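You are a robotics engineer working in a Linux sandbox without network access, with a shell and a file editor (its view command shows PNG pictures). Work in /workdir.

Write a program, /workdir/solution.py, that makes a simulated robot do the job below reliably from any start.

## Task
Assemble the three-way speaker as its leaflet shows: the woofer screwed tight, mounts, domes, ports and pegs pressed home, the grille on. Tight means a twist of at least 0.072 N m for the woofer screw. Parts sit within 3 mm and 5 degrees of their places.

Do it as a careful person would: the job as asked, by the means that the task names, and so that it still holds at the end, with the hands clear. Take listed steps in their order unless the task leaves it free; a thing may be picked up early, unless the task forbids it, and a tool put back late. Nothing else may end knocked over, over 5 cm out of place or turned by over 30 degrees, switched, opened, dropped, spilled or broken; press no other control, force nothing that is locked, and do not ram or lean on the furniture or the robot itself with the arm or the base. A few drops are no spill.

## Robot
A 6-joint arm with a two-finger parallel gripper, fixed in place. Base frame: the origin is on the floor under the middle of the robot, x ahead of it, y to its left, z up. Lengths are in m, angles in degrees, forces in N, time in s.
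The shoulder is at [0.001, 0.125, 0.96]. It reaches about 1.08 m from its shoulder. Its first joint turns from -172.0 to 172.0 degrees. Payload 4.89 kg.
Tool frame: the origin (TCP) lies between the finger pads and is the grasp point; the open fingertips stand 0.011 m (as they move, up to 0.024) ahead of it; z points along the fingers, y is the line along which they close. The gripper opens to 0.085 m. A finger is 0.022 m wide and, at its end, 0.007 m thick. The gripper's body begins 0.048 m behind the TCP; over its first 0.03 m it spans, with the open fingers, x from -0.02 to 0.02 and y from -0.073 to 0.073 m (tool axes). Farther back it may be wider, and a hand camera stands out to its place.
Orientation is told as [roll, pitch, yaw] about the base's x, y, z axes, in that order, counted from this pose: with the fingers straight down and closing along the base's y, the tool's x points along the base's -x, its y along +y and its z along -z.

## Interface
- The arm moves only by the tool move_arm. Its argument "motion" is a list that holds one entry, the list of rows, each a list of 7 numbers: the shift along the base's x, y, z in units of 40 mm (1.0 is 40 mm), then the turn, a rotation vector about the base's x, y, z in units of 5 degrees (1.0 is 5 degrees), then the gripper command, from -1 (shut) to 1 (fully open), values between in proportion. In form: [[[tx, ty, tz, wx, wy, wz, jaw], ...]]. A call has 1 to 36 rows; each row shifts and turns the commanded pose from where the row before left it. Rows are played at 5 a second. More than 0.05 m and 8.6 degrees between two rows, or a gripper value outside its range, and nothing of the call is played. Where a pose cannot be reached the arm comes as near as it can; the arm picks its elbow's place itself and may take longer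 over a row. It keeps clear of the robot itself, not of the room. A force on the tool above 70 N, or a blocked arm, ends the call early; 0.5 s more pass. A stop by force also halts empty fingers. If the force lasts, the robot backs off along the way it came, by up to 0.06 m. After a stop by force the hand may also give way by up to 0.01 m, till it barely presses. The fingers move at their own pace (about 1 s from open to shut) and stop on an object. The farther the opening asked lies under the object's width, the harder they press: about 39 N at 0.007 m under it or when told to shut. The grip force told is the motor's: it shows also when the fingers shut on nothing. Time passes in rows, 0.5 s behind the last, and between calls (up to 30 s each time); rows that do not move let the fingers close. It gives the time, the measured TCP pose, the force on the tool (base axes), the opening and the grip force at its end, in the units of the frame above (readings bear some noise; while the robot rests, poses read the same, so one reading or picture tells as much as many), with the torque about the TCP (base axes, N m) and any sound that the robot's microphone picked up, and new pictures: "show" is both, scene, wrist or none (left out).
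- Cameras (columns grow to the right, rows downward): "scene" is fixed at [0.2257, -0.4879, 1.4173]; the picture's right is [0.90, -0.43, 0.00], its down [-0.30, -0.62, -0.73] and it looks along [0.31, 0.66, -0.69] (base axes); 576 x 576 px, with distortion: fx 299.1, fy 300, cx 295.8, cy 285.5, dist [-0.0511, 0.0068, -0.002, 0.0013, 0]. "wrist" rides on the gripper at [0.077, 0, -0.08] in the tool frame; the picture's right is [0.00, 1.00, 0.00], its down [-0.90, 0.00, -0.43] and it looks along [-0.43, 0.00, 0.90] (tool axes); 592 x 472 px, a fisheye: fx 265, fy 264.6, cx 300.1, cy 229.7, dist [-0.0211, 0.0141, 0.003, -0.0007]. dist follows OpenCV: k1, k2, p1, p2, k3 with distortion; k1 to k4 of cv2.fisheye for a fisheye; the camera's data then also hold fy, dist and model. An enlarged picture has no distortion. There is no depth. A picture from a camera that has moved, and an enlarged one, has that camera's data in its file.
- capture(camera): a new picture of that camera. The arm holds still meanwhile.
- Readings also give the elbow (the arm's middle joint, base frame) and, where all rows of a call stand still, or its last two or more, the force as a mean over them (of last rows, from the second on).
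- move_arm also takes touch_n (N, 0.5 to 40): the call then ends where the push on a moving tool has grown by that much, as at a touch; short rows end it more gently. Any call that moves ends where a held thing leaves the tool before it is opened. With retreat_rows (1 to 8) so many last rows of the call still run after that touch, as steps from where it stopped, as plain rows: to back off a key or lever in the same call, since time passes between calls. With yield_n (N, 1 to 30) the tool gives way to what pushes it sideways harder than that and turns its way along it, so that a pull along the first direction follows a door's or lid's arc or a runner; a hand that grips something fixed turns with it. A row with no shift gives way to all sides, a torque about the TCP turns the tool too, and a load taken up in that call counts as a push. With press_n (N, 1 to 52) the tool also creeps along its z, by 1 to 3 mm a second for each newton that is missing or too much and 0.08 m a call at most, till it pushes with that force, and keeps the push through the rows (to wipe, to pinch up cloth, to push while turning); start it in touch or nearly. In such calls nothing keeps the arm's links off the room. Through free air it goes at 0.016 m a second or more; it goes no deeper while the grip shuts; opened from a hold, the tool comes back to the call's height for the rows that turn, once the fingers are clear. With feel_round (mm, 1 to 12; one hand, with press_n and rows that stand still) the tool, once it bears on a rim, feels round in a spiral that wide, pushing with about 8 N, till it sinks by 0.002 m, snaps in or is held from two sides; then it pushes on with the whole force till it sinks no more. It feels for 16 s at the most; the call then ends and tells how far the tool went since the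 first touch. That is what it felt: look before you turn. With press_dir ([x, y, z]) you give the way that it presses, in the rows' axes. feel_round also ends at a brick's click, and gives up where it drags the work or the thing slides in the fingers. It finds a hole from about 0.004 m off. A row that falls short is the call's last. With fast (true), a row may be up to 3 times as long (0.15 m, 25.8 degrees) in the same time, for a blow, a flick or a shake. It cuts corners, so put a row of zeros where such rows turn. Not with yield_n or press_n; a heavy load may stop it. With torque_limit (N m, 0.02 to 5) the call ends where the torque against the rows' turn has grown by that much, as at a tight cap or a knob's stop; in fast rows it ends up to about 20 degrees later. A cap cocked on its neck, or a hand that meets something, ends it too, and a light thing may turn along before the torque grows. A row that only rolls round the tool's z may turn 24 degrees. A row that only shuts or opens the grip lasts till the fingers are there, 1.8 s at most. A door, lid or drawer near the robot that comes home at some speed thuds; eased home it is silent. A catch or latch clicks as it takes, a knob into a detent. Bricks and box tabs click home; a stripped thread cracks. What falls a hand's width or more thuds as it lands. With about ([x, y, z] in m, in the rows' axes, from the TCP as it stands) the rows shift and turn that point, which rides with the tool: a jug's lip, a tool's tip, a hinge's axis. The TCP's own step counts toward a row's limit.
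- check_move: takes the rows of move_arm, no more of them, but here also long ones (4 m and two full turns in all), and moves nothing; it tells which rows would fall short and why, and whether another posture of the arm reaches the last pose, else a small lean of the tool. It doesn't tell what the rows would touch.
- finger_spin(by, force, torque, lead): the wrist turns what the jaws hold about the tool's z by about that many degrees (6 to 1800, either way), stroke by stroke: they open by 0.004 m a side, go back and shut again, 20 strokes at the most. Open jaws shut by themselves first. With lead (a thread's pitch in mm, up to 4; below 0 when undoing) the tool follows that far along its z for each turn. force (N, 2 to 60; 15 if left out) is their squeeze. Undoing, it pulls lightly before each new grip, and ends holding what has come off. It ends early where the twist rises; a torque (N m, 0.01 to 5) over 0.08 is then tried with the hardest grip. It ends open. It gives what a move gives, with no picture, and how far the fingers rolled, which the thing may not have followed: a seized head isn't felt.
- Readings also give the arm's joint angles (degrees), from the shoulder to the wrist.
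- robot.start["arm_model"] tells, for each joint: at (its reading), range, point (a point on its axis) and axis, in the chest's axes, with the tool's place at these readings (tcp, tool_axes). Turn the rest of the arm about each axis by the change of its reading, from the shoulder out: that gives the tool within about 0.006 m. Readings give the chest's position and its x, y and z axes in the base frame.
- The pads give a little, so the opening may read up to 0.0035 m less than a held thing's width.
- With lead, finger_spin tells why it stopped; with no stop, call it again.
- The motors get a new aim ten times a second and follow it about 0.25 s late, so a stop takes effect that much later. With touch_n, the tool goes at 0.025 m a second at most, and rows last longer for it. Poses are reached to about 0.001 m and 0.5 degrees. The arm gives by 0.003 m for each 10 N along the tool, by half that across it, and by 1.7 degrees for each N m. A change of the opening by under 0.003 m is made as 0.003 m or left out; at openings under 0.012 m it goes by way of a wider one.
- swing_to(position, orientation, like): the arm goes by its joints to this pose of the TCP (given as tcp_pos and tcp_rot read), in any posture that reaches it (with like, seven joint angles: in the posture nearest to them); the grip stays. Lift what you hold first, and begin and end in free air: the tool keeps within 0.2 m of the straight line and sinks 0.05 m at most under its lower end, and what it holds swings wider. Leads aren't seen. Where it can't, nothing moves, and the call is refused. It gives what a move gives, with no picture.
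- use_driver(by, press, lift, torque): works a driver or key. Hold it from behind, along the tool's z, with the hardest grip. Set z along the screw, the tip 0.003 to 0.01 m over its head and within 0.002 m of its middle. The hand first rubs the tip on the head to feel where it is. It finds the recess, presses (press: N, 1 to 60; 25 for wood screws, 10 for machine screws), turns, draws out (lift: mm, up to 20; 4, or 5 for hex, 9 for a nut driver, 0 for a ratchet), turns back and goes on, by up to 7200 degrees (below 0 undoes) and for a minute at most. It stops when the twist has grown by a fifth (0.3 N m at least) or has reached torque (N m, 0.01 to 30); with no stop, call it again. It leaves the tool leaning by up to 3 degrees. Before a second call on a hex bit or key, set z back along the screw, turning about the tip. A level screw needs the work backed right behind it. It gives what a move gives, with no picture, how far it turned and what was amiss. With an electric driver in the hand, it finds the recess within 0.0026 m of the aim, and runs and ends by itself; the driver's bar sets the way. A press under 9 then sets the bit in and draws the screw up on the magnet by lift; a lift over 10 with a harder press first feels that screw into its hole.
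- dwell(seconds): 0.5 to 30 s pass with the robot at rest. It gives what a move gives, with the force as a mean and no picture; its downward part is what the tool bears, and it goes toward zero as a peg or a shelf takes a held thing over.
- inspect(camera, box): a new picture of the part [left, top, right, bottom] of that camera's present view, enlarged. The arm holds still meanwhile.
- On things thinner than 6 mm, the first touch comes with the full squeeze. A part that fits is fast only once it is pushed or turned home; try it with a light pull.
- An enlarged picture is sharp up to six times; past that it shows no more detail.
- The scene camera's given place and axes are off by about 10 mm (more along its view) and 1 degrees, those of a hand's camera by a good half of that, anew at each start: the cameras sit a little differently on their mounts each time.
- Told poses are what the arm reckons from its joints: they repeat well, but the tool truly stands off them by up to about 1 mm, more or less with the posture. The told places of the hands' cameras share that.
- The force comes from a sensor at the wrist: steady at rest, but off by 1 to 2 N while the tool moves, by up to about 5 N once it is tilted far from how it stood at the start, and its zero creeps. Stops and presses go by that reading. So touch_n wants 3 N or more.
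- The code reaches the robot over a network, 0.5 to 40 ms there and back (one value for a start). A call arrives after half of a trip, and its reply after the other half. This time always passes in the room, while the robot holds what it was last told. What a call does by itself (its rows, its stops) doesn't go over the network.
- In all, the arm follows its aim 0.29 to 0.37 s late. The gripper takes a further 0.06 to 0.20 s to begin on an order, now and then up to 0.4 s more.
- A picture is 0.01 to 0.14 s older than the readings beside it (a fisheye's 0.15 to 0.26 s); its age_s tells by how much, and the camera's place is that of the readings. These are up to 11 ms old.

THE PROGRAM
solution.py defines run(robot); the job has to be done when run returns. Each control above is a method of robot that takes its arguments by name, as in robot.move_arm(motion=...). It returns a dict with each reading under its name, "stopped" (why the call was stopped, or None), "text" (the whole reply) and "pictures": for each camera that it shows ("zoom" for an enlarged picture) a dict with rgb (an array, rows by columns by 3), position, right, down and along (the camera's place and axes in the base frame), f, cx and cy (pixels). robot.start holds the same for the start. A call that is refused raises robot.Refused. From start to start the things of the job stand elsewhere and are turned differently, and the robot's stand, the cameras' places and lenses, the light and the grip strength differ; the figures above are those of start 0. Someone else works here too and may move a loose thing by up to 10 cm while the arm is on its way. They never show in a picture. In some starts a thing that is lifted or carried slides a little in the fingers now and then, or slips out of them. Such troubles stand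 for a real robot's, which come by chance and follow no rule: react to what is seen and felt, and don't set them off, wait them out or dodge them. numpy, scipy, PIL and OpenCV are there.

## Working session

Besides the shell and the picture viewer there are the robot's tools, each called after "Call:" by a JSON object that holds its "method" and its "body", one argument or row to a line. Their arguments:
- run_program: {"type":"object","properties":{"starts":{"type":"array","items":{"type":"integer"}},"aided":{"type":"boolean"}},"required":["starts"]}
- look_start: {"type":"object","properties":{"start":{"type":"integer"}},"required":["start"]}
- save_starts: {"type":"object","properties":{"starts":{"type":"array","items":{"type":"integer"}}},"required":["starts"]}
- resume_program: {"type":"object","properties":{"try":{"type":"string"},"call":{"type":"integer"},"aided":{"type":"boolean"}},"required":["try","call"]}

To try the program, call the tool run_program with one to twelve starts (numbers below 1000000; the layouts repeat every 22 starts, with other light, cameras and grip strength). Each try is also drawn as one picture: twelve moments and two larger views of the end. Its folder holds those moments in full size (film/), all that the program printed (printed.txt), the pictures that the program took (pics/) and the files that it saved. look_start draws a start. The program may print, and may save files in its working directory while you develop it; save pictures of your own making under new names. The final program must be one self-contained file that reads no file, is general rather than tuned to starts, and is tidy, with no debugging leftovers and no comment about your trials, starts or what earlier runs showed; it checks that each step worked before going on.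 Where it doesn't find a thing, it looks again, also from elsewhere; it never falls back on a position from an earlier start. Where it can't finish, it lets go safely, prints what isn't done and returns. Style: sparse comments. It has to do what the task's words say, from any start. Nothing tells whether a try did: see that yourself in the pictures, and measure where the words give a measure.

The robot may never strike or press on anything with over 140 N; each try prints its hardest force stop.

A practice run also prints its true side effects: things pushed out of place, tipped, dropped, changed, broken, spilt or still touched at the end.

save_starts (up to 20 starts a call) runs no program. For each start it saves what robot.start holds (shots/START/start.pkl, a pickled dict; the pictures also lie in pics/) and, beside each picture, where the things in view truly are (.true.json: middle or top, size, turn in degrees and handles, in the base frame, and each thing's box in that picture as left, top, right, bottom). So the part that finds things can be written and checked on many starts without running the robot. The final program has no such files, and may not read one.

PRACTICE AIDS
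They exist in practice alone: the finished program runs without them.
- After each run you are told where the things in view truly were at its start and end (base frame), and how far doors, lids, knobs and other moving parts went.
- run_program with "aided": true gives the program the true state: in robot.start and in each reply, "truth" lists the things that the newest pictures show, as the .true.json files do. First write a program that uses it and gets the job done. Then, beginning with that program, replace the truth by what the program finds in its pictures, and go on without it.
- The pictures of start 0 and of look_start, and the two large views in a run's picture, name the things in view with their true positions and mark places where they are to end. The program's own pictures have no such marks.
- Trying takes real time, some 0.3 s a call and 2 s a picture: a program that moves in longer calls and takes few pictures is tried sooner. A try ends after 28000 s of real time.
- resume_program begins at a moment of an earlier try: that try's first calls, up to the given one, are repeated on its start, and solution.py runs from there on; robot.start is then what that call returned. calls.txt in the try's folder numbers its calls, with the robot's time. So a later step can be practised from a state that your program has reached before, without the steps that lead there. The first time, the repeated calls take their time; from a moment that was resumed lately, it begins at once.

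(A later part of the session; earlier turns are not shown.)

```bash
cd /workdir; cat src/a_base.py src/b_shapes.py src/d_kit.py
```

```text
"""Assembles the three-way speaker: woofer, screws, mounts, domes, ports, pegs and grille, in that order."""
import math
from contextlib import suppress
from dataclasses import dataclass, field
from functools import cache, cached_property
from itertools import product
from operator import itemgetter

import cv2
import numpy as np
from scipy import ndimage
from scipy.cluster.vq import kmeans2
from scipy.optimize import least_squares
from scipy.spatial.transform import Rotation

UP = np.array([0.0, 0.0, 1.0])
FINGERS_DOWN = np.diag([-1.0, 1.0, -1.0])
MAX_OPENING = 0.085
DEGREE = math.pi / 180
second = itemgetter(1)


class Trouble(Exception):
    """A step that did not work out and may be tried again."""


# ---------------------------------------------------------------- geometry

def vec(*values):
    return np.array(values, float)


def dot(a, b):
    return np.einsum("...i,...i->...", a, b)


def norm(v):
    return np.sqrt(dot(v, v))


def unit(v):
    return v / np.maximum(norm(v), 1e-12)[..., None]


def level(v):
    return v * vec(1, 1, 0)


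def ramp(value, zero, one):
    return np.clip((value - zero) / (one - zero), 0, 1)


def turn(rotvec):
    return Rotation.from_rotvec(rotvec).as_matrix()


def rotvec_of(matrix):
    return Rotation.from_matrix(matrix).as_rotvec()


def heading(angle):
    return np.stack([np.cos(angle), np.sin(angle), np.zeros_like(angle)], -1)


def azimuth(v):
    return np.arctan2(v[..., 1], v[..., 0])


def wrap(angle, period=2 * math.pi):
    return (angle + period / 2) % period - period / 2


def angle_between(a, b):
    return np.arccos(np.clip(dot(unit(a), unit(b)), -1, 1))


def align(a, b):
    """The smallest rotation that takes direction a to direction b."""
    return turn(unit(np.cross(a, b)) * angle_between(a, b)[..., None])


def pose(rotation=np.eye(3), position=np.zeros(3)):
    T = np.zeros(np.broadcast_shapes(np.shape(rotation)[:-2], np.shape(position)[:-1]) + (4, 4))
    T[..., :3, :3], T[..., :3, 3], T[..., 3, 3] = rotation, position, 1
    return T


def spun(angle, position=np.zeros(3)):
    return pose(turn(np.multiply.outer(angle, UP)), position)


def inverse(T):
    R = np.swapaxes(T[..., :3, :3], -1, -2)
    return pose(R, -(R @ T[..., :3, 3:])[..., 0])


def apply(T, points):
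    """Points moved by one pose, or by each of many poses."""
    points = np.asarray(points, float)
    offset = T[..., None, :3, 3] if T.ndim > 2 and points.ndim > 1 else T[..., :3, 3]
    return points @ np.swapaxes(T[..., :3, :3], -1, -2) + offset


def shifted(T, offset):
    return pose(T[..., :3, :3], T[..., :3, 3] + offset)


def swivelled(T, rotation, pivot):
    return pose(rotation, pivot) @ shifted(T, -pivot)


def axes(z, x):
    """The rotation with this z axis and an x axis as near to the given one as can be."""
    z = unit(z)
    x = unit(x - z * dot(x, z)[..., None])
    return np.stack([x, np.cross(z, x), z], -1)


def between(A, B, shares):
    rotation = turn(np.multiply.outer(shares, rotvec_of(B[:3, :3] @ A[:3, :3].T))) @ A[:3, :3]
    return pose(rotation, A[:3, 3] + np.multiply.outer(shares, B[:3, 3] - A[:3, 3]))


def gap(A, B):
    cosine = ((A[..., :3, :3] * B[..., :3, :3]).sum((-1, -2)) - 1) / 2
    return norm(B[..., :3, 3] - A[..., :3, 3]), np.arccos(np.clip(cosine, -1, 1))


def lookup(image, uv, border=0.0):
    """Bilinear samples of an image at pixel positions of any shape."""
    flat = np.clip(uv.reshape(-1, 2), -9, 9999).astype(np.float32)
    count = len(flat)
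    flat = np.concatenate([flat, np.zeros((256 - count % 256, 2), np.float32)]).reshape(-1, 256, 2)
    values = cv2.remap(image, flat, None, cv2.INTER_LINEAR, borderValue=(border,) * 4)
    return values.reshape(-1, *image.shape[2:])[:count].reshape(uv.shape[:-1] + image.shape[2:])


# ---------------------------------------------------------------- shapes (drawn in mm, used in m)

CORNERS = [(1, 1), (-1, 1), (-1, -1), (1, -1)]


def circle(x, y, z, radius, count=None, span=(0, 2 * math.pi)):
    count = count or int(np.clip(radius * 2.2, 14, 56))
    angles = span[0] + (np.arange(count) + 0.5) / count * (span[1] - span[0])
    return (vec(x, y, z) + radius * heading(angles)) / 1000, heading(angles + math.pi / 2)


def stroke(a, b, count):
    shares = (np.arange(count)[:, None] + 0.5) / count
    return (a + shares * (b - a)) / 1000, np.tile(unit(b - a), (count, 1))


def rectangle(x, y, z, half_x, half_y, pitch=10, rounding=0):
    centres = [vec(x + sx * (half_x - rounding), y + sy * (half_y - rounding), z) for sx, sy in CORNERS]
    curves = []
    for k, (a, b) in enumerate(zip(centres, centres[1:] + centres[:1])):
        start, end = k * math.pi / 2, (k + 1) * math.pi / 2
        out = rounding * heading(end)
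        curves.append(stroke(a + out, b + out, max(2, int(math.dist(a, b) / pitch))))
        if rounding:
            curves.append(circle(*a, rounding, 6, (start, end)))
    return curves


def joined(curves):
    return tuple(np.vstack(part) for part in zip(*curves))


class Section:
    """The signed distance from a polygon with holes."""
    RIM = 4

    def __init__(self, outline, holes=(), cell=0.05):
        self.low, self.high, self.cell = outline.min(0) - self.RIM, outline.max(0) + self.RIM, cell
        solid = np.zeros(((self.high - self.low) / cell).astype(int)[::-1] + 2, np.uint8)
        for polygon, value in [(outline, 1)] + [(hole, 0) for hole in holes]:
            cv2.fillPoly(solid, [np.round((polygon - self.low) / cell).astype(np.int32)], value)
        outer, inner = (cv2.distanceTransform(mask, cv2.DIST_L2, 5) for mask in (1 - solid, solid))
        self.field = (outer - np.maximum(inner - 1, 0)) * np.float32(cell / 1000)

    def distance(self, spots):
        held = np.clip(spots * 1000, self.low, self.high)
        beyond = norm(spots - held / 1000)
        near = lookup(self.field, (held - self.low) / self.cell)
        return np.where(beyond > 1e-9, np.hypot(near, beyond) * 0.3 + (near + beyond) * 0.7, near)


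class Shape:
    middle, radius, symmetry = np.zeros(3), 0.0, 0

    def distance(self, points):
        raise NotImplementedError

    def unhidden(self, points, eye):
        rays = unit(eye - points)
        nearest = dot(self.middle - points, rays)
        first = np.maximum(nearest - self.radius, 0)
        steps = first[:, None] + np.maximum(nearest + self.radius - first, 0)[:, None] * np.linspace(0, 1, 40) ** 1.5
        return self.distance(points[:, None] + steps[..., None] * rays[:, None]).min(1) > -0.00015

    @cached_property
    def skin(self):
        """Points spread over the surface."""
        pitch = min(self.radius / 7, 0.007)
        span = np.arange(-self.radius, self.radius, pitch)
        points = self.middle + np.stack(np.meshgrid(span, span, span), -1).reshape(-1, 3)
        points = points[np.abs(self.distance(points) - 0.1 * pitch) < 0.6 * pitch]
        for _ in range(3):
            slope = np.stack([self.distance(points + e) - self.distance(points - e) for e in np.eye(3) * 3e-4], -1)
            points = points - unit(slope) * self.distance(points)[:, None]
        return points[np.abs(self.distance(points)) < 3e-4]


class Lathe(Shape):
    """A turned part, z up as it is fitted. The profile runs (radius, height) up the outside, down the inside."""

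    def __init__(self, *profile):
        self.profile = np.array(profile, float)
        self.width, self.height = self.profile.max(0) * (0.002, 0.001)
        self.middle, self.radius = UP * self.height / 2, math.hypot(self.width, self.height) / 2
        self.section = Section(np.where(self.profile[:, :1] > 0, self.profile, self.profile - (9, 0)))

    def distance(self, points):
        return self.section.distance(np.stack([norm(points[..., :2]), points[..., 2]], -1))

    def outline(self, eye):
        curves, pitch = [], self.radius * 1000 / 22
        out, bearing = norm(eye[:2]) * 1000 + 1e-6, azimuth(eye)
        for before, here, after in zip(np.roll(self.profile, 1, 0), self.profile, np.roll(self.profile, -1, 0)):
            if here[0] == 0:
                continue
            entry, leave = unit(here - before), unit(after - here)
            if entry[0] * leave[1] - entry[1] * leave[0] > 0.6:
                curves.append(circle(0, 0, here[1], here[0], int(np.clip(5 * here[0] / pitch, 14, 72))))
            if leave[1] > 0.1:
                cosine = (here[0] + leave[0] / leave[1] * (eye[2] * 1000 - here[1])) / out
                for side in (1, -1) if abs(cosine) < 1 else ():
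                    way = heading(bearing + side * math.acos(cosine))
                    count = int(math.dist(here, after) / pitch) + 1
                    curves.append(stroke(way * here[0] + UP * here[1], way * after[0] + UP * after[1], count))
        points, tangents = joined(curves)
        keep = self.unhidden(points, eye)
        return points[keep], tangents[keep]

    def lying(self):
        """The pose in which it lies on its side, its top toward +x."""
        solid = np.vstack([self.profile, self.profile * (-1, 1)]) / 1000
        rises = np.arange(-30, 30, 0.2) * DEGREE
        drops = ((self.middle[2] - solid[:, 1]) * np.sin(rises)[:, None] + solid[:, 0] * np.cos(rises)[:, None]).max(1)
        rotation = turn(vec(0, math.pi / 2 - rises[drops.argmin()], 0))
        return pose(rotation, UP * drops.min() - rotation @ self.middle)


class Board(Shape):
    """A plate with round holes and slots, its origin in the middle of its underside."""

    def __init__(self, size, holes=(), slots=(), rounding=0, symmetry=2):
        length, width, height = size
        self.width, self.height, self.symmetry = width / 1000, height / 1000, symmetry
        self.middle, self.radius, self.half = UP * self.height / 2, norm(vec(*size)) / 2000, vec(length, width) / 2000

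        def drawn(pitch, count):
            return ([joined(rectangle(0, 0, height, length / 2, width / 2, pitch, rounding))]
                    + [circle(x, y, height, radius, count) for x, y, radius in holes]
                    + [joined(rectangle(x, y, height, *half, pitch)) for x, y, *half in slots])

        self.curves = joined(drawn(length / 28, None))
        polygons = [points[:, :2] * 1000 for points, _ in drawn(0.4, 90)]
        self.section = Section(cv2.convexHull(polygons[0].astype(np.float32))[:, 0], polygons[1:], 0.2)

    def distance(self, points):
        across, along = self.section.distance(points[..., :2]), np.abs(points[..., 2] - self.middle[2]) - self.middle[2]
        return np.hypot(np.maximum(across, 0), np.maximum(along, 0)) + np.minimum(np.maximum(across, along), 0)

    def outline(self, eye):
        return self.curves


class Woofer(Shape):
    middle, radius, width, height, symmetry = UP * 0.035, 0.065, 0.093, 0.066, 4
    SEAT, FACE = 0.0435, 0.0475
    HOLES = np.array([(0.037 * sx, 0.037 * sy, 0.0475) for sx, sy in CORNERS])

    def __init__(self):
        self.body = Lathe((0, 0), (30, 0), (30, 20), (37, 43.5), (30, 43.5), (10, 38), (10, 57), (8.7, 61.5), (5, 65),
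                          (0, 66))
        self.frame = Board((94, 94, 4), [(37 * sx, 37 * sy, 2.75) for sx, sy in CORNERS] + [(0, 0, 30.2)], rounding=11)

    def distance(self, points):
        return np.minimum(self.frame.distance(points - UP * self.SEAT), self.body.distance(points))

    def outline(self, eye):
        points, tangents = self.frame.curves
        keep = self.unhidden(points + UP * self.SEAT, eye)
        return points[keep] + UP * self.SEAT, tangents[keep]


# ---------------------------------------------------------------- the kit

@dataclass(eq=False)
class Kind:
    name: str
    shape: Shape
    colour: str
    count: int = 1
    seats: list = ()            # where it ends up, in mm in the cabinet's frame
    travel: float = 0.0         # from the mouth of its hole to its seat
    release: tuple = ()         # how far above its seat it may be let go, best first
    grips: tuple = ()           # (height along its axis, width there)
    straddle: tuple = ()        # (height, opening) at which the fingertips bear on it

    @cached_property
    def rests(self):
        """The poses in which it can rest on a level surface; the first is how it is laid out."""
        if not isinstance(self.shape, Lathe):
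            return [pose()]
        lying, inverted = self.shape.lying(), pose(FINGERS_DOWN, UP * self.shape.height)
        return [lying, pose(), inverted] if self.shape.height > self.shape.width else [pose(), lying, inverted]


def cup(body, flange, bore, height):
    return Lathe((0, 0), (body - 1, 0), (body, 1), (body, height - 6), (flange, height - 6), (flange, height),
                 (bore, height), (bore, 3), (0, 3))


def dome(body, flange, recess, height):
    return Lathe((0, 0), (body - 1, 0), (body, 1), (body, height - 8), (flange, height - 8), (flange, height - 1),
                 (flange - 1, height), (recess, height), (recess - 1.5, height - 1.5), (0, height - 1.5))


def block(length, pitch, radius):
    return Board((length, 37, 20), [(pitch * (k - 1.5), 0, radius) for k in range(4)])


PEG_HOLES = [(126 * sx, 66 * sy) for sx, sy in CORNERS]
SCREW_HOLES = [(-62 + 37 * sx, 37 * sy) for sx, sy in CORNERS]
PORT_HOLES = [(68, 49), (68, -49)]
CABINET_HOLES = ([(x, y, 4.1) for x, y in PEG_HOLES] + [(x, y, 2.5) for x, y in SCREW_HOLES]
                 + [(x, y, 13.1) for x, y in PORT_HOLES] + [(-62, 0, 38.2), (24, 0, 26.1), (100, 0, 18.1)])

CABINET = Kind("cabinet", Board((280, 160, 76), CABINET_HOLES, symmetry=1), "wood")
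BLOCKS = [Kind("peg block", block(172, 42, 4.4), "wood"), Kind("screw block", block(141, 34, 2.8), "wood")]
WOOFER = Kind("woofer", Woofer(), "grey", 1, [(-62, 0, 32.5)], 0.0435, (0.0,), [(0.056, 0.02)])
SCREW = Kind("screw", Lathe((0, 0), (1.8, 0), (2.4, 0.6), (2.4, 16), (4.5, 16), (4.5, 18.9), (3.3, 20.1), (0, 20.1)),
             "steel", 4, [(x, y, 64) for x, y in SCREW_HOLES], 0.016, (0.0085, 0.0105), [(0.0172, 0.009)])
MOUNTS = [Kind("midrange mount", cup(26, 30, 23, 40), "black", 1, [(24, 0, 42)], 0.034, (0.003, 0.012),
               [(0.038, 0.06)], (0.040, 0.042)),
          Kind("tweeter mount", cup(18, 22, 15, 30), "black", 1, [(100, 0, 52)], 0.024, (0.003, 0.012),
               [(0.028, 0.044)], (0.030, 0.028))]
DOMES = [Kind("midrange dome", dome(22.5, 28, 17, 34), "grey", 1, [(24, 0, 56)], 0.026, (0.003, 0.012),
              [(0.031, 0.056)], (0.034, 0.037)),
         Kind("tweeter dome", dome(14.5, 20, 12, 24), "grey", 1, [(100, 0, 66)], 0.016, (0.003, 0.008),
              [(0.021, 0.04)], (0.024, 0.025))]
PORT = Kind("port", Lathe((10, 0), (12, 0), (13, 1), (13, 45), (17.5, 45), (17.5, 53), (10, 53)), "grey", 2,
            [(x, y, 31) for x, y in PORT_HOLES], 0.045, (0.003, 0.012, 0.022), [(0.049, 0.035)], (0.053, 0.02))
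PEG = Kind("peg", Lathe((0, 0), (3.1, 0), (3.9, 0.8), (3.9, 10), (6.9, 10), (6.9, 40), (2.9, 40), (2.9, 48), (1.2, 51),
                        (0, 51)),
           "brass", 4, [(x, y, 66) for x, y in PEG_HOLES], 0.010, (0.003,), [(0.026, 0.0138), (0.034, 0.0138)],
           (0.040, 0.0085))
GRILLE = Kind("grille", Board((280, 160, 10), [(x, y, 3.3) for x, y in PEG_HOLES],
                              [(0, 29.3 * k, 112, 10.3) for k in range(-2, 3)]),
              "walnut", 1, [(0, 0, 106)], 0.011, (0.0,), [(0.006, 0.038)], (0.010, 0.022))
PARTS = [WOOFER, SCREW, *MOUNTS, *DOMES, PORT, PEG, GRILLE]


@dataclass(eq=False)
class Thing:
    kind: Kind
    T: np.ndarray
    seat: np.ndarray = None     # its seat in the cabinet's frame, once it is in its hole
    views: list = field(default_factory=list)

    @property
    def centre(self):
        return apply(self.T, self.kind.shape.middle)

    @property
    def skin(self):
        return apply(self.T, self.kind.shape.skin)

    @property
    def lying(self):
        return abs(self.T[2, 2]) < 0.7

    def distance(self, points):
        return self.kind.shape.distance(apply(inverse(self.T), points))

    def unhidden(self, points, eye):
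        ray = unit(eye - points)
        keep = norm(np.cross(self.centre - points, ray)) > self.kind.shape.radius
        if not keep.all():
            keep[~keep] = self.kind.shape.unhidden(apply(inverse(self.T), points[~keep]), apply(inverse(self.T), eye))
        return keep
```

```bash
cd /workdir; cat src/c_vision.py src/e_arm.py
```

```text
# ---------------------------------------------------------------- pictures and outline fitting

def told_camera(picture):
    return pose(axes(vec(*picture["along"]), vec(*picture["right"])), picture["position"])


def chroma(rgb):
    red, green, blue = cv2.split(np.log(cv2.GaussianBlur(rgb.astype(np.float32), (0, 0), 0.8) + 8))
    return green - red, green - blue


def mat_tint(pictures):
    """The chroma that the green mat has in one camera's pictures."""
    a, b = (np.concatenate([c.ravel() for c in part]) for part in zip(*(chroma(p["rgb"]) for p in pictures)))
    green = (a + b > 0.24) & (a > 0.09) & (b > 0.04)
    return (float(np.median(a[green])), float(np.median(b[green]))) if green.mean() > 0.01 else (0.19, 0.16)


@dataclass
class Lens:
    """How the hand camera differs from what is told of it."""
    tint: tuple
    correction: np.ndarray = field(default_factory=pose)
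    gain: float = 1.0


class View:
    """A picture, the pose of its camera, and the part of it that is not hidden."""

    def __init__(self, picture, lens):
        self.rgb, self.lens = np.asarray(picture["rgb"]), lens
        self.told = told_camera(picture)
        self.focal = vec(picture["f"], picture.get("fy", picture["f"]))
        self.centre = vec(picture["cx"], picture["cy"]) - 0.5
        self.fisheye = picture["dist"] if picture.get("model") == "fisheye" else None
        self.clear = np.pad(np.ones(np.array(self.rgb.shape[:2]) - 6, np.uint8), 3)
        if self.fisheye is not None:
            rows, columns = np.indices(self.clear.shape)
            self.clear[np.hypot(columns - self.centre[0], rows - self.centre[1]) > 1.06 * self.focal[0]] = 0
        self.slopes, self.colours = {}, {}

    @property
    def camera(self):
        return self.told @ self.lens.correction

    @property
    def eye(self):
        return self.camera[:3, 3]

    def project(self, points, lens=None):
        lens = lens or self.lens
        local = apply(inverse(self.told @ lens.correction), points)
        xy = local[..., :2] / np.maximum(local[..., 2:], 1e-4)
        if self.fisheye is not None:
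            radius = np.maximum(norm(xy), 1e-9)
            theta = np.arctan(radius)
            xy = xy * (theta / radius * np.polyval([*self.fisheye[::-1], 1], theta ** 2))[..., None]
        return np.clip(xy * self.focal * lens.gain + self.centre, -5000, 5000)

    def sees(self, points):
        return lookup(self.clear, self.project(points)) > 0

    def pixel_size(self, point):
        local = apply(inverse(self.camera), point)
        return (max(local[2], 1e-3) if self.fisheye is None else norm(local)) / self.focal[0]

    def cover(self, image, points, value):
        cv2.fillConvexPoly(image, cv2.convexHull(np.round(self.project(points)).astype(np.int32)), value)

    def colour(self, material):
        """How much each pixel looks like this material, from 0 to 255."""
        if (material, self.lens.tint) not in self.colours:
            a, b = (channel - offset for channel, offset in zip(chroma(self.rgb), self.lens.tint))
            mat = ramp(np.hypot(a, b), 0.1, 0.06)
            grey = ramp(a, -0.04, -0.11) * ramp(a, -0.33, -0.27) * ramp(b, 0.05, -0.02)
            daylight = (self.rgb[..., 1] * mat).sum() / mat.sum() if mat.mean() > 0.02 else 125
            shares = {"mat": mat, "grey": grey, "black": grey * ramp(self.rgb[..., 1] / daylight, 1.0, 0.8),
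                      "steel": np.maximum(grey, 0.5 * (1 - mat)), "brass": ramp(b, 0.25, 0.6),
                      "walnut": ramp(a, -0.3, -0.44) * ramp(b, 0.3, 0.2),
                      "wood": ramp(a, -0.2, -0.28) * ramp(b, 0.03, 0.1)}
            self.colours[material, self.lens.tint] = (255 * shares[material]).astype(np.uint8)
        return self.colours[material, self.lens.tint]

    def shows(self, material, points):
        return lookup(self.colour(material) * self.clear, self.project(points)) / np.float32(255)

    def slope(self, blur):
        """Derivatives along the columns and rows of brightness and two colour differences."""
        if blur not in self.slopes:
            rgb = cv2.GaussianBlur(self.rgb.astype(np.float32), (0, 0), blur)
            light = rgb.mean(2)
            scale = 260 / (light + 40)
            tones = np.dstack([130 * np.log(light + 40), (rgb[..., 0] - rgb[..., 1]) * scale,
                               (rgb[..., 2] - rgb[..., 1]) * scale * 0.6])
            self.slopes[blur] = [(cv2.Scharr(tones, -1, *order, scale=blur) / 2).astype(np.int16)
                                 for order in ((1, 0), (0, 1))]
        return self.slopes[blur]


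class Edges:
    """The picture's edges along the normals of a model's outline."""

    def __init__(self, view, shape, T, reach, occluders=()):
        points, tangents = shape.outline(apply(inverse(T), view.eye))
        points, tangents = apply(T, points), tangents @ T[:3, :3].T
        keep = view.sees(points)
        for other in occluders:
            keep[keep] = other.unhidden(points[keep], view.eye)
        self.view, self.points = view, points[keep]
        self.uv = view.project(self.points)
        self.normals = unit(view.project(self.points + 1e-4 * tangents[keep]) - self.uv)[:, ::-1] * vec(1, -1)
        self.step = 0.5 if reach < 12 else 1.0
        half = int(reach / self.step) + 2
        self.offsets = np.arange(-half, half + 1) * self.step
        spots = self.uv[:, None] + self.offsets[:, None] * self.normals[:, None]
        dx, dy = (lookup(d, spots) / 16 for d in view.slope(0.8 if reach < 12 else 1.2))
        nx, ny = self.normals[:, 0, None, None], self.normals[:, 1, None, None]
        self.strength = norm(dx * nx + dy * ny)
        peak = self.strength >= ndimage.maximum_filter1d(self.strength, 5, axis=1)
        peak[:, [0, -1]] = False
        clean = np.maximum(self.strength - norm(dy * nx - dx * ny) - 1, 0) * peak * lookup(view.clear, spots)
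        within = int(max(1.5, 0.0008 / view.pixel_size(T[:3, 3])) / self.step)
        shadow = ndimage.minimum_filter1d(lookup(view.colour("mat"), spots), 2 * within + 1, axis=1) / 255
        self.weight = clean / (clean + 4) * (1 - 0.85 * shadow)

    def rates(self, twists, pivot):
        """Pixels along the normals for a unit of each twist."""
        moves = twists[:, None, :3] + np.cross(twists[:, None, 3:], self.points - pivot)
        return dot(self.view.project(self.points + 1e-3 * moves) - self.uv, self.normals).T * 1e3

    def agreement(self, shifts, width):
        table = ndimage.gaussian_filter1d(self.weight, width / self.step, axis=1, mode="constant")
        table = np.minimum(table * 2.5 * width / self.step,
                           ndimage.maximum_filter1d(self.weight, int(4 * width / self.step) | 1, axis=1))
        table[:, [0, -1]] = 0
        index = np.clip((shifts - self.offsets[0]) / self.step + 0.5, 0, len(self.offsets) - 1).astype(int)
        return np.take_along_axis(table, index, 1).sum(0)

    def nearest(self, width):
        """For each outline point, the offset of the likeliest edge and its weight."""
        score = self.weight * np.exp(-0.5 * (self.offsets / width) ** 2)
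        best, rows = score[:, 1:-1].argmax(1) + 1, np.arange(len(score))
        a, b, c = (self.strength[rows, best + k] for k in (-1, 0, 1))
        fraction = np.clip(0.5 * (a - c) / np.minimum(a - 2 * b + c, -1e-6), -0.5, 0.5)
        return self.offsets[best] + fraction * self.step, self.weight[rows, best]


def freedoms(slides=(), turns=()):
    """Twists, each scaled to its expected size: slides in metres, turns in radians."""
    return np.array([np.r_[s, 0, 0, 0] for s in slides] + [np.r_[0, 0, 0, t] for t in turns], float)


def on_plane(slide, spin, rise, turns=()):
    return freedoms(np.diag([slide, slide, rise]), [UP * spin, *turns])


def twisted(T, twist, pivot):
    return shifted(swivelled(T, turn(twist[3:]), pivot), twist[:3])


def fit(shape, T, views, twists, occluders=(), pivot=None):
    """The pose near T at which the shape's outline lies on the pictures' edges, and the share that does."""
    pivot = apply(T, shape.middle) if pivot is None else pivot
    extent = norm(norm(twists[:, :3]) + shape.radius * norm(twists[:, 3:]))
    pixel = min((view.pixel_size(pivot) for view in views), default=1.0)
    random = np.random.default_rng(0)
    state = np.zeros(len(twists))

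    def survey(reach):
        now = twisted(T, state @ twists, pivot)
        found = [Edges(view, shape, now, reach, occluders) for view in views]
        found = [edges for edges in found if len(edges.points)]
        return found, [edges.rates(twists, pivot + state @ twists[:, :3]) for edges in found]

    spread = 1.0
    while spread * extent / pixel > 1.2:
        found, rates = survey(min(2.5 * spread * extent / pixel + 2, 150))
        if not found:
            return T, 0.0
        guesses, scatter = np.zeros((1, len(twists))), spread
        for _ in range(3):
            guesses = np.repeat(guesses, 1200 // len(guesses), 0)
            guesses = guesses + scatter * random.normal(size=guesses.shape)
            width = max(0.16 * scatter * extent / pixel, 0.8)
            score = sum(edges.agreement(rate @ guesses.T, width) for edges, rate in zip(found, rates))
            score = score - 0.004 * score.max() * ((state + guesses) ** 2).sum(1)
            guesses, scatter = guesses[np.argsort(-score)[:20]], scatter * 0.4
        state += guesses[0]
        spread *= 0.2
    for width in (2.0, 1.5, 1.2, 1.0):
        found, rates = survey(4)
        if not found:
            return T, 0.0
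        offsets, weights = (np.concatenate(x) for x in zip(*(edges.nearest(width) for edges in found)))
        rate, change = np.vstack(rates), np.zeros(len(twists))
        for _ in range(4):
            trust = weights / (1 + ((offsets - rate @ change) / (0.6 * width)) ** 2)
            change = np.linalg.solve(rate.T @ (rate * trust[:, None]) + 4 * np.eye(len(twists)),
                                     rate.T @ (trust * offsets) - 4 * state)
        state += change
    hits = (weights > 0.2) & (np.abs(offsets - rate @ change) < max(1.2, 0.00025 / pixel))
    return twisted(T, state @ twists, pivot), hits.sum() / max(len(hits), 40)


def calibrate(views, shape, T, doubt, height=None):
    """Corrects the views' lens from a level shape that they show from several sides; gives the shape's pose."""
    matches, lens = [], views[0].lens
    for view in views:
        if view.sees(apply(T, shape.curves[0])).mean() > 0.35:
            seen, quality = fit(shape, T, [view], freedoms(np.eye(3) * doubt, np.eye(3) * 0.012))
            if quality > 0.55:
                edges = Edges(view, shape, seen, 4)
                offsets, weights = edges.nearest(1.0)
                matches.append((view, apply(inverse(seen), edges.points), edges.uv + offsets[:, None] * edges.normals,
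                                edges.normals * (weights * (np.abs(offsets) < 1.5))[:, None]))
    if len(matches) < 6:
        raise Trouble("the cabinet was not seen from enough sides")

    def unpack(x):
        return Lens(lens.tint, pose(turn(x[3:6]), x[:3]), 1 + x[6]), twisted(T, np.r_[x[7:10], 0, 0, x[10]], T[:3, 3])

    def errors(x):
        guess, place = unpack(x)
        return np.concatenate([dot(view.project(apply(place, points), guess) - uv, normals)
                               for view, points, uv, normals in matches]
                              + [x[3:7] * 100, [] if height is None else np.full(400, (place[2, 3] - height) * 1000)])

    rough = least_squares(errors, np.zeros(11), x_scale=0.001).x
    best, T = unpack(least_squares(errors, rough, x_scale=0.001, loss="soft_l1", f_scale=0.3).x)
    lens.correction, lens.gain = best.correction, best.gain
    return T


# ---------------------------------------------------------------- the robot's own shape

CAMERA_MOUNT = pose(axes(vec(-0.4305, 0, 0.9026), vec(0, 1, 0)), vec(0.077, 0, -0.08))
PAD_WIDTH, PAD_THICKNESS = 0.022, 0.0075


def fingertip(opening):
    """How far the fingertips stand ahead of the TCP."""
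    return np.interp(opening, [0, 0.012, 0.02, 0.04, 0.06, 0.085], [0.0241, 0.0244, 0.0242, 0.0225, 0.0189, 0.0111])


@cache
def hand_balls(opening):
    """Centres and radii, in the tool's frame, of balls that fill the fingers and the hand."""
    half, tip = opening * 500, fingertip(opening) * 1000
    pad = [(x, y, 0, 0) for x in (-11, -5.5, 0, 5.5, 11) for y in (0, 7.5)]
    pad += [(x, y, -z, 0) for x in (-11, 11) for y in (0, 7.5) for z in (5, 10, 16, 24)]
    pad += [(x, 3.75, -z, 3.75) for x in (-7.2, 0, 7.2) for z in (3.75, 9, 15, 22, 30)]
    joint = [(x, y, -z, 7.5) for x in (-7, 7) for y, z in ((9, 25), (14, 33), (19, 40), (25, 48))]
    finger = np.array(pad + joint) + (0, half, tip, 0)
    links = [np.linspace((x, half + 7, tip - 46, 9), (x, 13, -78, 9), 3) for x in (-12, 12)]
    links.append(np.linspace((0, half + 24, tip - 54, 14), (0, max(54, 44 + half / 2.2), -82, 14), 3))
    side = np.vstack([finger, *links])
    palm = [(0, y, z, 23) for y in (-22, 0, 22) for z in (-68, -88)]
    body = [(0, 0, -z, 42) for z in (118, 145, 172, 200)] + [(79, 0, -96, 23), (52, 0, -106, 12), (-35, 0, -97, 25)]
    balls = np.vstack([side, side * (1, -1, 1, 1), palm, body]) / 1000
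    return balls[:, :3], balls[:, 3]


def hide_hand(view, opening):
    tool = view.told @ inverse(CAMERA_MOUNT)
    points, radii = hand_balls(round(opening, 4))
    cube = np.array(list(product((-1, 1), repeat=3)))
    boxes = apply(tool, points)[:, None] + (0.85 * radii[:, None, None] + 0.0015) * cube @ tool[:3, :3].T
    in_pad = radii < 0.004
    for side in (1, -1):
        view.cover(view.clear, boxes[(radii == 0) & (points[:, 1] * side > 0)].reshape(-1, 3), 0)
        view.cover(view.clear, boxes[~in_pad & (radii < 0.015) & (points[:, 1] * side > 0)
                                     & (points[:, 2] > -0.1)].reshape(-1, 3), 0)
    view.cover(view.clear, apply(tool, cube * (0.022, 0.075, 0.03) + (0, 0, -0.076)), 0)


class Kinematics:
    LIMITS = np.array([[-168, 168], [-93, 110], [14, 158], [-62, 268], [15, 165], [-171, 171]]) * DEGREE
    BALL_RADII = np.repeat([0.052, 0.05, 0.05, 0.052, 0.06], [2, 3, 3, 6, 1])

    def __init__(self, start):
        model = start["arm_model"]
        points, spindles = np.array(model["point"]), np.array(model["axis"])
        across = unit(spindles[1])
        self.base = points[0] + np.array(start["chest position"])
        self.upper = norm(np.cross(points[3] - points[1], across))
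        self.fore = norm(np.cross(points[4] - points[3], across))
        self.offset = (points[5] - points[0]) @ across
        self.link = abs((points[6] - points[5]) @ spindles[5])
        self.hand = abs((np.array(model["tcp"]) - points[5]) @ spindles[6])

    def solve(self, T):
        """Joint angles for tool poses, and which of the poses can be reached."""
        x, z = T[..., :3, 0], T[..., :3, 2]
        wrist = T[..., :3, 3] - self.hand * z - self.base
        radius = np.maximum(norm(wrist[..., :2]), self.offset)
        q1 = wrap(azimuth(wrist) - np.arcsin(self.offset / radius))
        out, across = heading(q1), heading(q1 + math.pi / 2)
        link = unit(np.cross(z, across))
        a, h = dot(wrist - self.link * link, out), (wrist - self.link * link)[..., 2]
        bend = np.clip((a * a + h * h - self.upper ** 2 - self.fore ** 2) / (2 * self.upper * self.fore), -1, 1)
        q3 = np.arccos(bend)
        q2 = np.arctan2(a, h) - np.arctan2(self.fore * np.sin(q3), self.upper + self.fore * bend)
        q4 = q2 + q3 + np.arctan2(link[..., 2], dot(link, out))
        q6 = np.arctan2(dot(np.cross(x, link), z), -dot(link, x))
        joints = np.stack([q1, q2, q3, q4, angle_between(z, across), q6], -1)
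        within = (joints > self.LIMITS[:, 0]) & (joints < self.LIMITS[:, 1])
        return joints, within.all(-1) & (radius > 0.3)

    def chain(self, joints):
        q1, q2, q3, q4, q5, q6 = np.moveaxis(joints[..., None], -2, 0)
        out, across = heading(q1[..., 0]), heading(q1[..., 0] + math.pi / 2)
        upper, fore, link = (out * np.sin(a) + UP * np.cos(a) for a in (q2, q2 + q3, q2 + q3 - q4 + math.pi / 2))
        z = np.cross(across, link) * np.sin(q5) + across * np.cos(q5)
        elbow = self.base + self.upper * upper
        inner = elbow + self.fore * fore
        middle = inner + self.offset * across
        outer = middle + self.link * link
        x = -link * np.cos(q6) - np.cross(z, link) * np.sin(q6)
        return pose(axes(z, x), outer + self.hand * z), (elbow, inner, middle, outer), (across, link, z)

    def forward(self, joints):
        return self.chain(joints)[0]

    def path(self, stops):
        """Tool poses, one for each row, that lead through these poses by the joints; None if one is out of reach."""
        joints, ok = self.solve(np.array(stops))
        if not ok[1:-1].all():
            return None
        path = []
        for a, b in zip(joints, joints[1:]):
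            fine = self.forward(np.linspace(a, b, 25))
            shift, angle = gap(fine[:-1], fine[1:])
            effort = np.r_[0, np.cumsum(np.maximum(shift / 0.046, angle / (8 * DEGREE)))]
            if effort[-1] > 0.01:
                marks = np.linspace(0, effort[-1], math.ceil(effort[-1]) + 1)
                shares = np.interp(marks, effort, np.linspace(0, 1, 25))
                path += list(self.forward(a + np.r_[shares[1:], 1][:, None] * (b - a)))
        return np.array(path + [stops[-1]])

    def balls(self, joints):
        """Centres of balls that fill the wrist and the forearm."""
        _, (elbow, inner, middle, outer), (across, link, z) = self.chain(joints)
        centres = [outer - 0.015 * z, outer + 0.03 * z, middle - 0.015 * link, middle + 0.02 * link,
                   middle + 0.055 * link, inner - 0.015 * across, inner + 0.03 * across, inner + 0.08 * across]
        return np.stack(centres + [inner + (elbow - inner) * k / 7 for k in range(1, 8)], -2)
```

```bash
cd /workdir; cat src/f_bench.py
```

```text
# ---------------------------------------------------------------- what is on the bench

def grid(xs, ys, zs):
    return np.stack(np.meshgrid(xs, ys, zs, indexing="ij"), -1)


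@cache
def templates(kind, rest):
    """The cell size, the height of the outline, and (yaw, kernel) of a kind seen from above."""
    shape, T = kind.shape, kind.rests[rest]
    lying = abs(T[2, 2]) < 0.7
    cell, margin = np.clip(shape.radius / 12, 0.001, 0.004), max(0.003, 0.1 * min(shape.width, 0.1))
    span = np.arange(-int((shape.radius + margin) / cell), int((shape.radius + margin) / cell) + 1) * cell
    skin, middle = apply(T, shape.skin), apply(T, shape.middle)
    spread = norm(skin[:, :2] - middle[:2])
    height = middle[2] if lying else skin[spread > 0.85 * spread.max(), 2].max()
    period, steps = (2 * math.pi, 20) if lying else (2 * math.pi / max(shape.symmetry, 1), 1)
    if shape.symmetry:
        steps = int(period * shape.radius / 0.018) + 1
    levels = np.linspace(0, 2 * middle[2], 13) if isinstance(shape, Lathe) else [height - 0.001]
    points, kernels = grid(span, span, levels), []
    for yaw in np.arange(steps) * period / steps:
        distance = shape.distance(apply(inverse(spun(yaw) @ shifted(T, -level(middle))), points)).min(-1)
        inside, around = distance <= 0.0002, (distance > cell / 2) & (distance < margin + cell / 2)
        kernels.append((yaw, (inside / inside.sum() - around / around.sum()).astype(np.float32)))
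    return cell, height, kernels


def landing(eye, points, height):
    """Where the lines of sight through these points meet a level plane."""
    return eye + (points - eye) * ((eye[2] - height) / np.maximum(eye[2] - points[..., 2:], 1e-6))


def sightings(kind, rest, view, support, overhang=None):
    """(pose, score) of the places where a picture looks like this kind resting on the support."""
    cell, height, kernels = templates(kind, rest)
    below = view.eye[2] - support(view.eye[None])[0]
    middle = view.eye + view.camera[:3, 2] * below / max(-view.camera[2, 2], 0.4)
    extent = min(400 * view.pixel_size(middle), 0.8)
    span = np.linspace(-extent, extent, 40)
    coarse = grid(middle[0] + span, middle[1] + span, middle[2:]).reshape(-1, 3)
    coarse = coarse[view.sees(coarse)]
    if not len(coarse):
        return []
    low, high = coarse.min(0) - kind.shape.radius, coarse.max(0) + kind.shape.radius
    spots = grid(np.arange(low[0], high[0], cell), np.arange(low[1], high[1], cell), [0.0])[:, :, 0]
    spots[..., 2] = support(spots)
    image = view.shows(kind.colour, spots + UP * height)
    if image.sum() < 0.3 * (kernels[0][1] > 0).sum():
        return []
    floor = image * overhang(view, spots + UP * height) if overhang else 0 * image
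    scores = np.array([cv2.filter2D(image - floor, -1, kernel, borderType=cv2.BORDER_CONSTANT)
                       + (0.55 * cv2.filter2D(floor, -1, np.maximum(kernel, 0)) if floor.any() else 0)
                       for _, kernel in kernels])
    best, which = scores.max(0), scores.argmax(0)
    peaks = np.argwhere((best > 0.3) & (best >= ndimage.maximum_filter(best, len(kernels[0][1]) // 3 | 1)))
    T = shifted(kind.rests[rest], -level(apply(kind.rests[rest], kind.shape.middle)))
    return [(spun(kernels[which[i, j]][0], spots[i, j]) @ T, best[i, j]) for i, j in peaks]


def find_cabinet(views):
    """The cabinet's pose, at whatever height the bench is."""
    found = []
    for view, height in product(views, np.arange(0.6, 0.9, 0.03)):
        seen = sightings(CABINET, 0, view, lambda spots: np.full(spots.shape[:-1], height))
        found += [(T, score, view) for T, score in seen]
    fits = []
    for T, _, view in sorted(found, key=second, reverse=True)[:8]:
        for half_turn in (0, math.pi):
            fits.append(fit(CABINET.shape, T @ spun(half_turn), [view], on_plane(0.01, 0.05, 0.02)))
    T, quality = max(fits, key=second, default=(None, 0))
    return T if quality > 0.65 else None


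def share_of(material, points, views):
    return float(np.median([view.shows(material, points).sum() / max(view.sees(points).sum(), 1) for view in views]))


def match_colour(thing, views, twists):
    """The pose near the thing's own at which the most of it has its colour in all the pictures."""
    arms, random = thing.skin[::len(thing.skin) // 80 + 1] - thing.centre, np.random.default_rng(0)
    states = np.zeros((1, len(twists)))
    for scatter in (1, 0.5, 0.25, 0.12):
        states = np.repeat(states, 600 // len(states), 0)
        states = states + scatter * random.normal(size=states.shape)
        moves = states @ twists
        points = apply(pose(turn(moves[:, 3:]), thing.centre + moves[:, :3]), arms)
        score = sum(np.where(view.sees(points), view.shows(thing.kind.colour, points), 0.7).mean(1) for view in views)
        states = states[np.argsort(0.004 * dot(states, states) - score)[:15]]
    return twisted(thing.T, states[0] @ twists, thing.centre)


class Bench:
    """The bench top, the things on it that are recognised, and the space that the others may fill."""
    CELL, SPAN, TALLEST = 0.006, 0.78, 0.33

    def __init__(self, cabinet, base, views):
        self.cabinet, self.things, self.base, self.top = cabinet, [cabinet], base, cabinet.T[2, 3]
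        span = np.arange(-0.9, 0.9, 0.01)
        spots = grid(cabinet.T[0, 3] + span, cabinet.T[1, 3] + span, [self.top])[:, :, 0]
        votes = sum(view.shows("mat", spots) for view in views)
        labels, _ = ndimage.label(ndimage.binary_opening(votes > 1.5, np.ones((3, 3))))
        mat = spots[labels == np.bincount(labels[labels > 0]).argmax()]
        corners = cv2.boxPoints(cv2.minAreaRect(mat[:, :2].astype(np.float32)))
        along = max(corners[1] - corners[0], corners[2] - corners[1], key=norm)
        back = unit(vec(-along[1], along[0], 0))
        back *= np.sign(back @ (cabinet.centre - base))
        front, rear = np.percentile((mat - cabinet.T[:3, 3]) @ back, [0.1, 99.9])
        self.frame = pose(axes(UP, np.cross(back, UP)), cabinet.T[:3, 3] + back * front)
        self.depth = rear - front
        self.origin = vec(-self.SPAN, -0.06, 0)
        self.voxels = grid(*(np.arange(low, high, self.CELL) for low, high in
                             zip(self.origin, (self.SPAN, self.depth + 0.03, self.TALLEST + 0.06))))
        self.filled = self.field = None
        self.refuted = []

    def move_cabinet(self, T):
        change = T @ inverse(self.cabinet.T)
        for thing in self.things:
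            if thing.seat is not None or thing is self.cabinet:
                thing.T = change @ thing.T

    def holds(self, points, margin=0.0):
        local = apply(inverse(self.frame), points)
        return (local[..., 1] > margin) & (local[..., 1] < self.depth - margin) & (np.abs(local[..., 0]) < self.SPAN)

    def overhang(self, view, points):
        """Which of the points are seen against the floor."""
        return apply(inverse(self.frame), landing(view.eye, points, self.top))[..., 1] < 0.003

    def spots(self, pitch, margin=0.0):
        """A grid over the bench top."""
        local = grid(np.arange(-self.SPAN, self.SPAN, pitch), np.arange(margin, self.depth - margin, pitch), [0.0])
        return apply(self.frame, local.reshape(-1, 3))

    def tiles(self):
        """The middles of patches that together cover the bench round the cabinet, in an order to visit them."""
        spots = self.spots(0.01)
        spots = spots[(norm(spots - self.cabinet.centre) < 0.6) & (norm(level(spots - self.base)) < 1.08)]
        tiles, _ = kmeans2(spots, len(spots) // 500 + 1, 30, minit="++", seed=1)
        bearings = wrap(azimuth(tiles - self.base) - azimuth(self.cabinet.centre - self.base))
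        return list(tiles[np.argsort(np.where(norm(level(tiles - self.base)) > 0.8, bearings, 9 - bearings))])

    def seated(self, kind):
        return [thing for thing in self.things if thing.kind is kind and thing.seat is not None]

    def loose(self, kind):
        return [thing for thing in self.things if thing.kind is kind and thing.seat is None]

    def board_under(self, points, skip=None):
        """The height of the bench, or of the board, under these points."""
        heights = np.full(points.shape[:-1], self.top)
        for thing in self.things:
            if isinstance(thing.kind.shape, Board) and thing is not skip:
                x, y, _ = np.moveaxis(np.abs(apply(inverse(thing.T), points)), -1, 0)
                over = (x < thing.kind.shape.half[0]) & (y < thing.kind.shape.half[1])
                heights[over] = np.maximum(heights[over], thing.T[2, 3] + thing.kind.shape.height)
        return heights

    def carve(self, views):
        """Keeps as clutter the space through which no picture shows the mat or a recognised thing."""
        points = apply(self.frame, self.voxels.reshape(-1, 3))
        left = np.flatnonzero(self.voxels[..., 2].ravel() < self.TALLEST)
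        balance = np.zeros(len(points), np.int8)
        for view in views:
            known = np.zeros(view.clear.shape, np.float32)
            for thing in sorted(self.things, key=lambda thing: thing.centre[2]):
                if view.sees(thing.skin).any():
                    view.cover(known, thing.skin, float(thing.skin[:, 2].max()))
            mat = cv2.erode((view.colour("mat") > 127).astype(np.uint8), np.ones((2, 2), np.uint8))
            layers = np.dstack([view.clear, mat, cv2.dilate(known, np.ones((5, 5), np.uint8))]).astype(np.float32)
            here = points[left]
            clear, mat, known = lookup(layers, np.round(view.project(here))).T
            behind = landing(view.eye, here, self.top)
            seen = (clear > 0) & (here[:, 2] < view.eye[2])
            told = seen & (apply(inverse(self.frame), behind)[:, 1] > 0.015)
            balance[left] += np.where(known > 0, -1 * (here[:, 2] > known), 1).astype(np.int8) * told
            left = left[~(seen & (mat > 0) & self.holds(behind, -0.02))]
        filled = np.zeros(self.voxels.shape[:3], bool)
        filled.flat[left] = balance[left] >= 2
        footprint = ndimage.binary_opening(filled[..., 1:3].all(-1), np.ones((2, 2)))
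        labels, _ = ndimage.label(filled & ndimage.binary_dilation(footprint, iterations=2)[..., None])
        self.filled = (labels > 0) & np.isin(labels, labels[footprint, 1])
        self.filled |= self.voxels[..., 1] > self.depth
        self.measure_clutter()

    def unclutter(self, things):
        """Drops the small heaps of clutter that have turned out to be these things."""
        labels, _ = ndimage.label(self.filled)
        spots = apply(self.frame, self.voxels[self.filled])
        away = np.min([norm(level(spots - thing.centre)) - thing.kind.shape.radius for thing in things], 0)
        self.filled &= np.isin(labels, labels[self.filled][away > 0.03])
        self.measure_clutter()

    def measure_clutter(self):
        self.field = ((ndimage.distance_transform_edt(~self.filled) - 0.5) * self.CELL).astype(np.float32)

    def clearance(self, points, radii, skip=(), cap=0.02):
        """For each row of balls, the least gap to the clutter and the things; the bench top is left out."""
        index = (apply(inverse(self.frame), points).reshape(-1, 3) - self.origin) / self.CELL
        gaps = ndimage.map_coordinates(self.field, index.T, order=1, mode="nearest")
        radii = np.broadcast_to(radii, points.shape[:-1]).ravel()
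        gaps = np.minimum(gaps + np.maximum(-index[:, 1], 0) * self.CELL - radii, cap)
        flat = points.reshape(-1, 3)
        low = np.flatnonzero(flat[:, 2] - radii < self.top + 0.14)
        spots, reach = flat[low].astype(np.float32), (radii[low] + cap).astype(np.float32)
        for thing in self.things:
            if thing not in skip:
                offsets = spots - thing.centre.astype(np.float32)
                near = low[np.einsum("ij,ij->i", offsets, offsets) < (reach + thing.kind.shape.radius) ** 2]
                gaps[near] = np.minimum(gaps[near], thing.distance(flat[near]) - radii[near])
        return gaps.reshape(points.shape[:-1]).min(-1)

    def best_views(self, thing, views, count=3):
        others = [other for other in self.things if other is not thing]
        probes = thing.skin[::max(len(thing.kind.shape.skin) // 24, 1)]
        ranked = []
        for view in views:
            shown = view.sees(probes)
            for other in others if shown.any() else ():
                shown &= other.unhidden(probes + UP * 0.002, view.eye)
            if shown.mean() > 0.4:
                ranked.append((view.pixel_size(thing.centre) / shown.mean() ** 2, len(ranked), view))
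        return [view for cost, _, view in sorted(ranked)[:count] if cost < 3 * min(ranked)[0]]

    def neighbours(self, thing, margin=0.0):
        return [other for other in self.things if other is not thing
                and norm(other.centre - thing.centre) < other.kind.shape.radius + thing.kind.shape.radius + margin]

    def perched(self, thing):
        return thing.lying and self.board_under(thing.skin, thing).max() > self.top + 0.005

    def refit(self, thing, views, slide, spin, afresh=False):
        """Fits a resting thing to the pictures; gives its pose and the share of its outline that was found."""
        shape, starts = thing.kind.shape, [thing.T]
        twists = on_plane(slide, spin if thing.lying or shape.symmetry else 1e-6, 0.0005)
        wider = on_plane(0.15 * shape.radius, 0.15, 0.0005)
        if self.perched(thing):
            ray, across = unit(views[0].eye - thing.centre), unit(np.cross(UP, thing.T[:3, 2]))
            twists = np.vstack([twists, freedoms([ray * 0.0015], [across * 0.08])])
            wider = np.vstack([wider, freedoms([ray * 0.008], [across * 0.25])])
        if afresh and thing.lying:
            starts.append(match_colour(thing, views, wider))
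            starts += [swivelled(T, turn(math.pi * unit(UP - T[:3, 2] * T[2, 2])), apply(T, shape.middle)) for T in starts]
        return max((fit(shape, T, views, twists, self.neighbours(thing, 0.06)) for T in starts), key=second)

    def footing(self, thing, views):
        """How much of what surrounds a thing is the mat or a board."""
        around = thing.centre + 1.15 * thing.kind.shape.radius * heading(np.arange(0, 6.28, 0.2))
        on_board = np.mean(self.board_under(around, thing) > self.top + 0.005)
        return max(share_of("mat", around, views), on_board * self.perched(thing))

    def overlaps(self, thing):
        return any((other.distance(thing.skin) < -0.002).mean() > 0.12 or norm(other.centre - thing.centre) < 0.006
                   for other in self.neighbours(thing))

    def missing(self, kind):
        return kind.count - sum(thing.kind is kind for thing in self.things)

    def matches(self, kind, rest, views):
        """(thing, score) for the likeliest places of a kind in the pictures."""
        small, radius = kind.shape.width < 0.03, kind.shape.radius
        seen = [(T, score, view) for view in views if (view.fisheye is None) == small
                for T, score in sightings(kind, rest, view, self.board_under, self.overhang)]
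        least_quality, least_footing = (0.18, 0.55) if kind is SCREW else (0.42, 0.1)
        tried, budget = [centre for other, centre in self.refuted if other is kind], 2 * self.missing(kind) + 5
        for T, score, view in sorted(seen, key=second, reverse=True):
            thing = Thing(kind, T)
            if (any(norm(thing.centre - centre) < 0.7 * radius for centre in tried) or not self.holds(thing.centre, -0.01)
                    or self.footing(thing, [view]) < least_footing or self.overlaps(thing)):
                continue
            thing.views = [view] + [other for other in self.best_views(thing, views) if other is not view][:2]
            slide, spin = 0.0008 + 0.03 * radius, min(0.1, 0.005 / radius)
            thing.T, quality = self.refit(thing, thing.views, slide, spin)
            if thing.lying and quality > 0.12 and share_of(kind.colour, thing.skin, thing.views) > 0.2:
                thing.T, quality = self.refit(thing, thing.views, slide, spin, afresh=True)
            footing, remote = self.footing(thing, thing.views), max(norm(thing.centre - self.cabinet.centre) - 0.5, 0)
            likeness = share_of(kind.colour, thing.skin, thing.views)
            DEBUG.detail(kind.name, thing.centre, round(score, 2), round(quality, 2), round(footing, 2), round(likeness, 2))
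            if quality > least_quality and footing > least_footing and likeness > 0.3:
                yield thing, score + quality - (1 - footing) * (kind is SCREW) - 2 * remote
            tried.append(thing.centre)
            budget -= 1
            if not budget:
                return

    def detect(self, kinds, views, rest=0):
        """Adds the best matches of these kinds to the things, as far as any are missing."""
        found = [entry for kind in kinds if self.missing(kind) and rest < len(kind.rests)
                 for entry in self.matches(kind, rest, views)]
        for thing, _ in sorted(found, key=second, reverse=True):
            if self.missing(thing.kind) and not self.overlaps(thing):
                self.things.append(thing)
```

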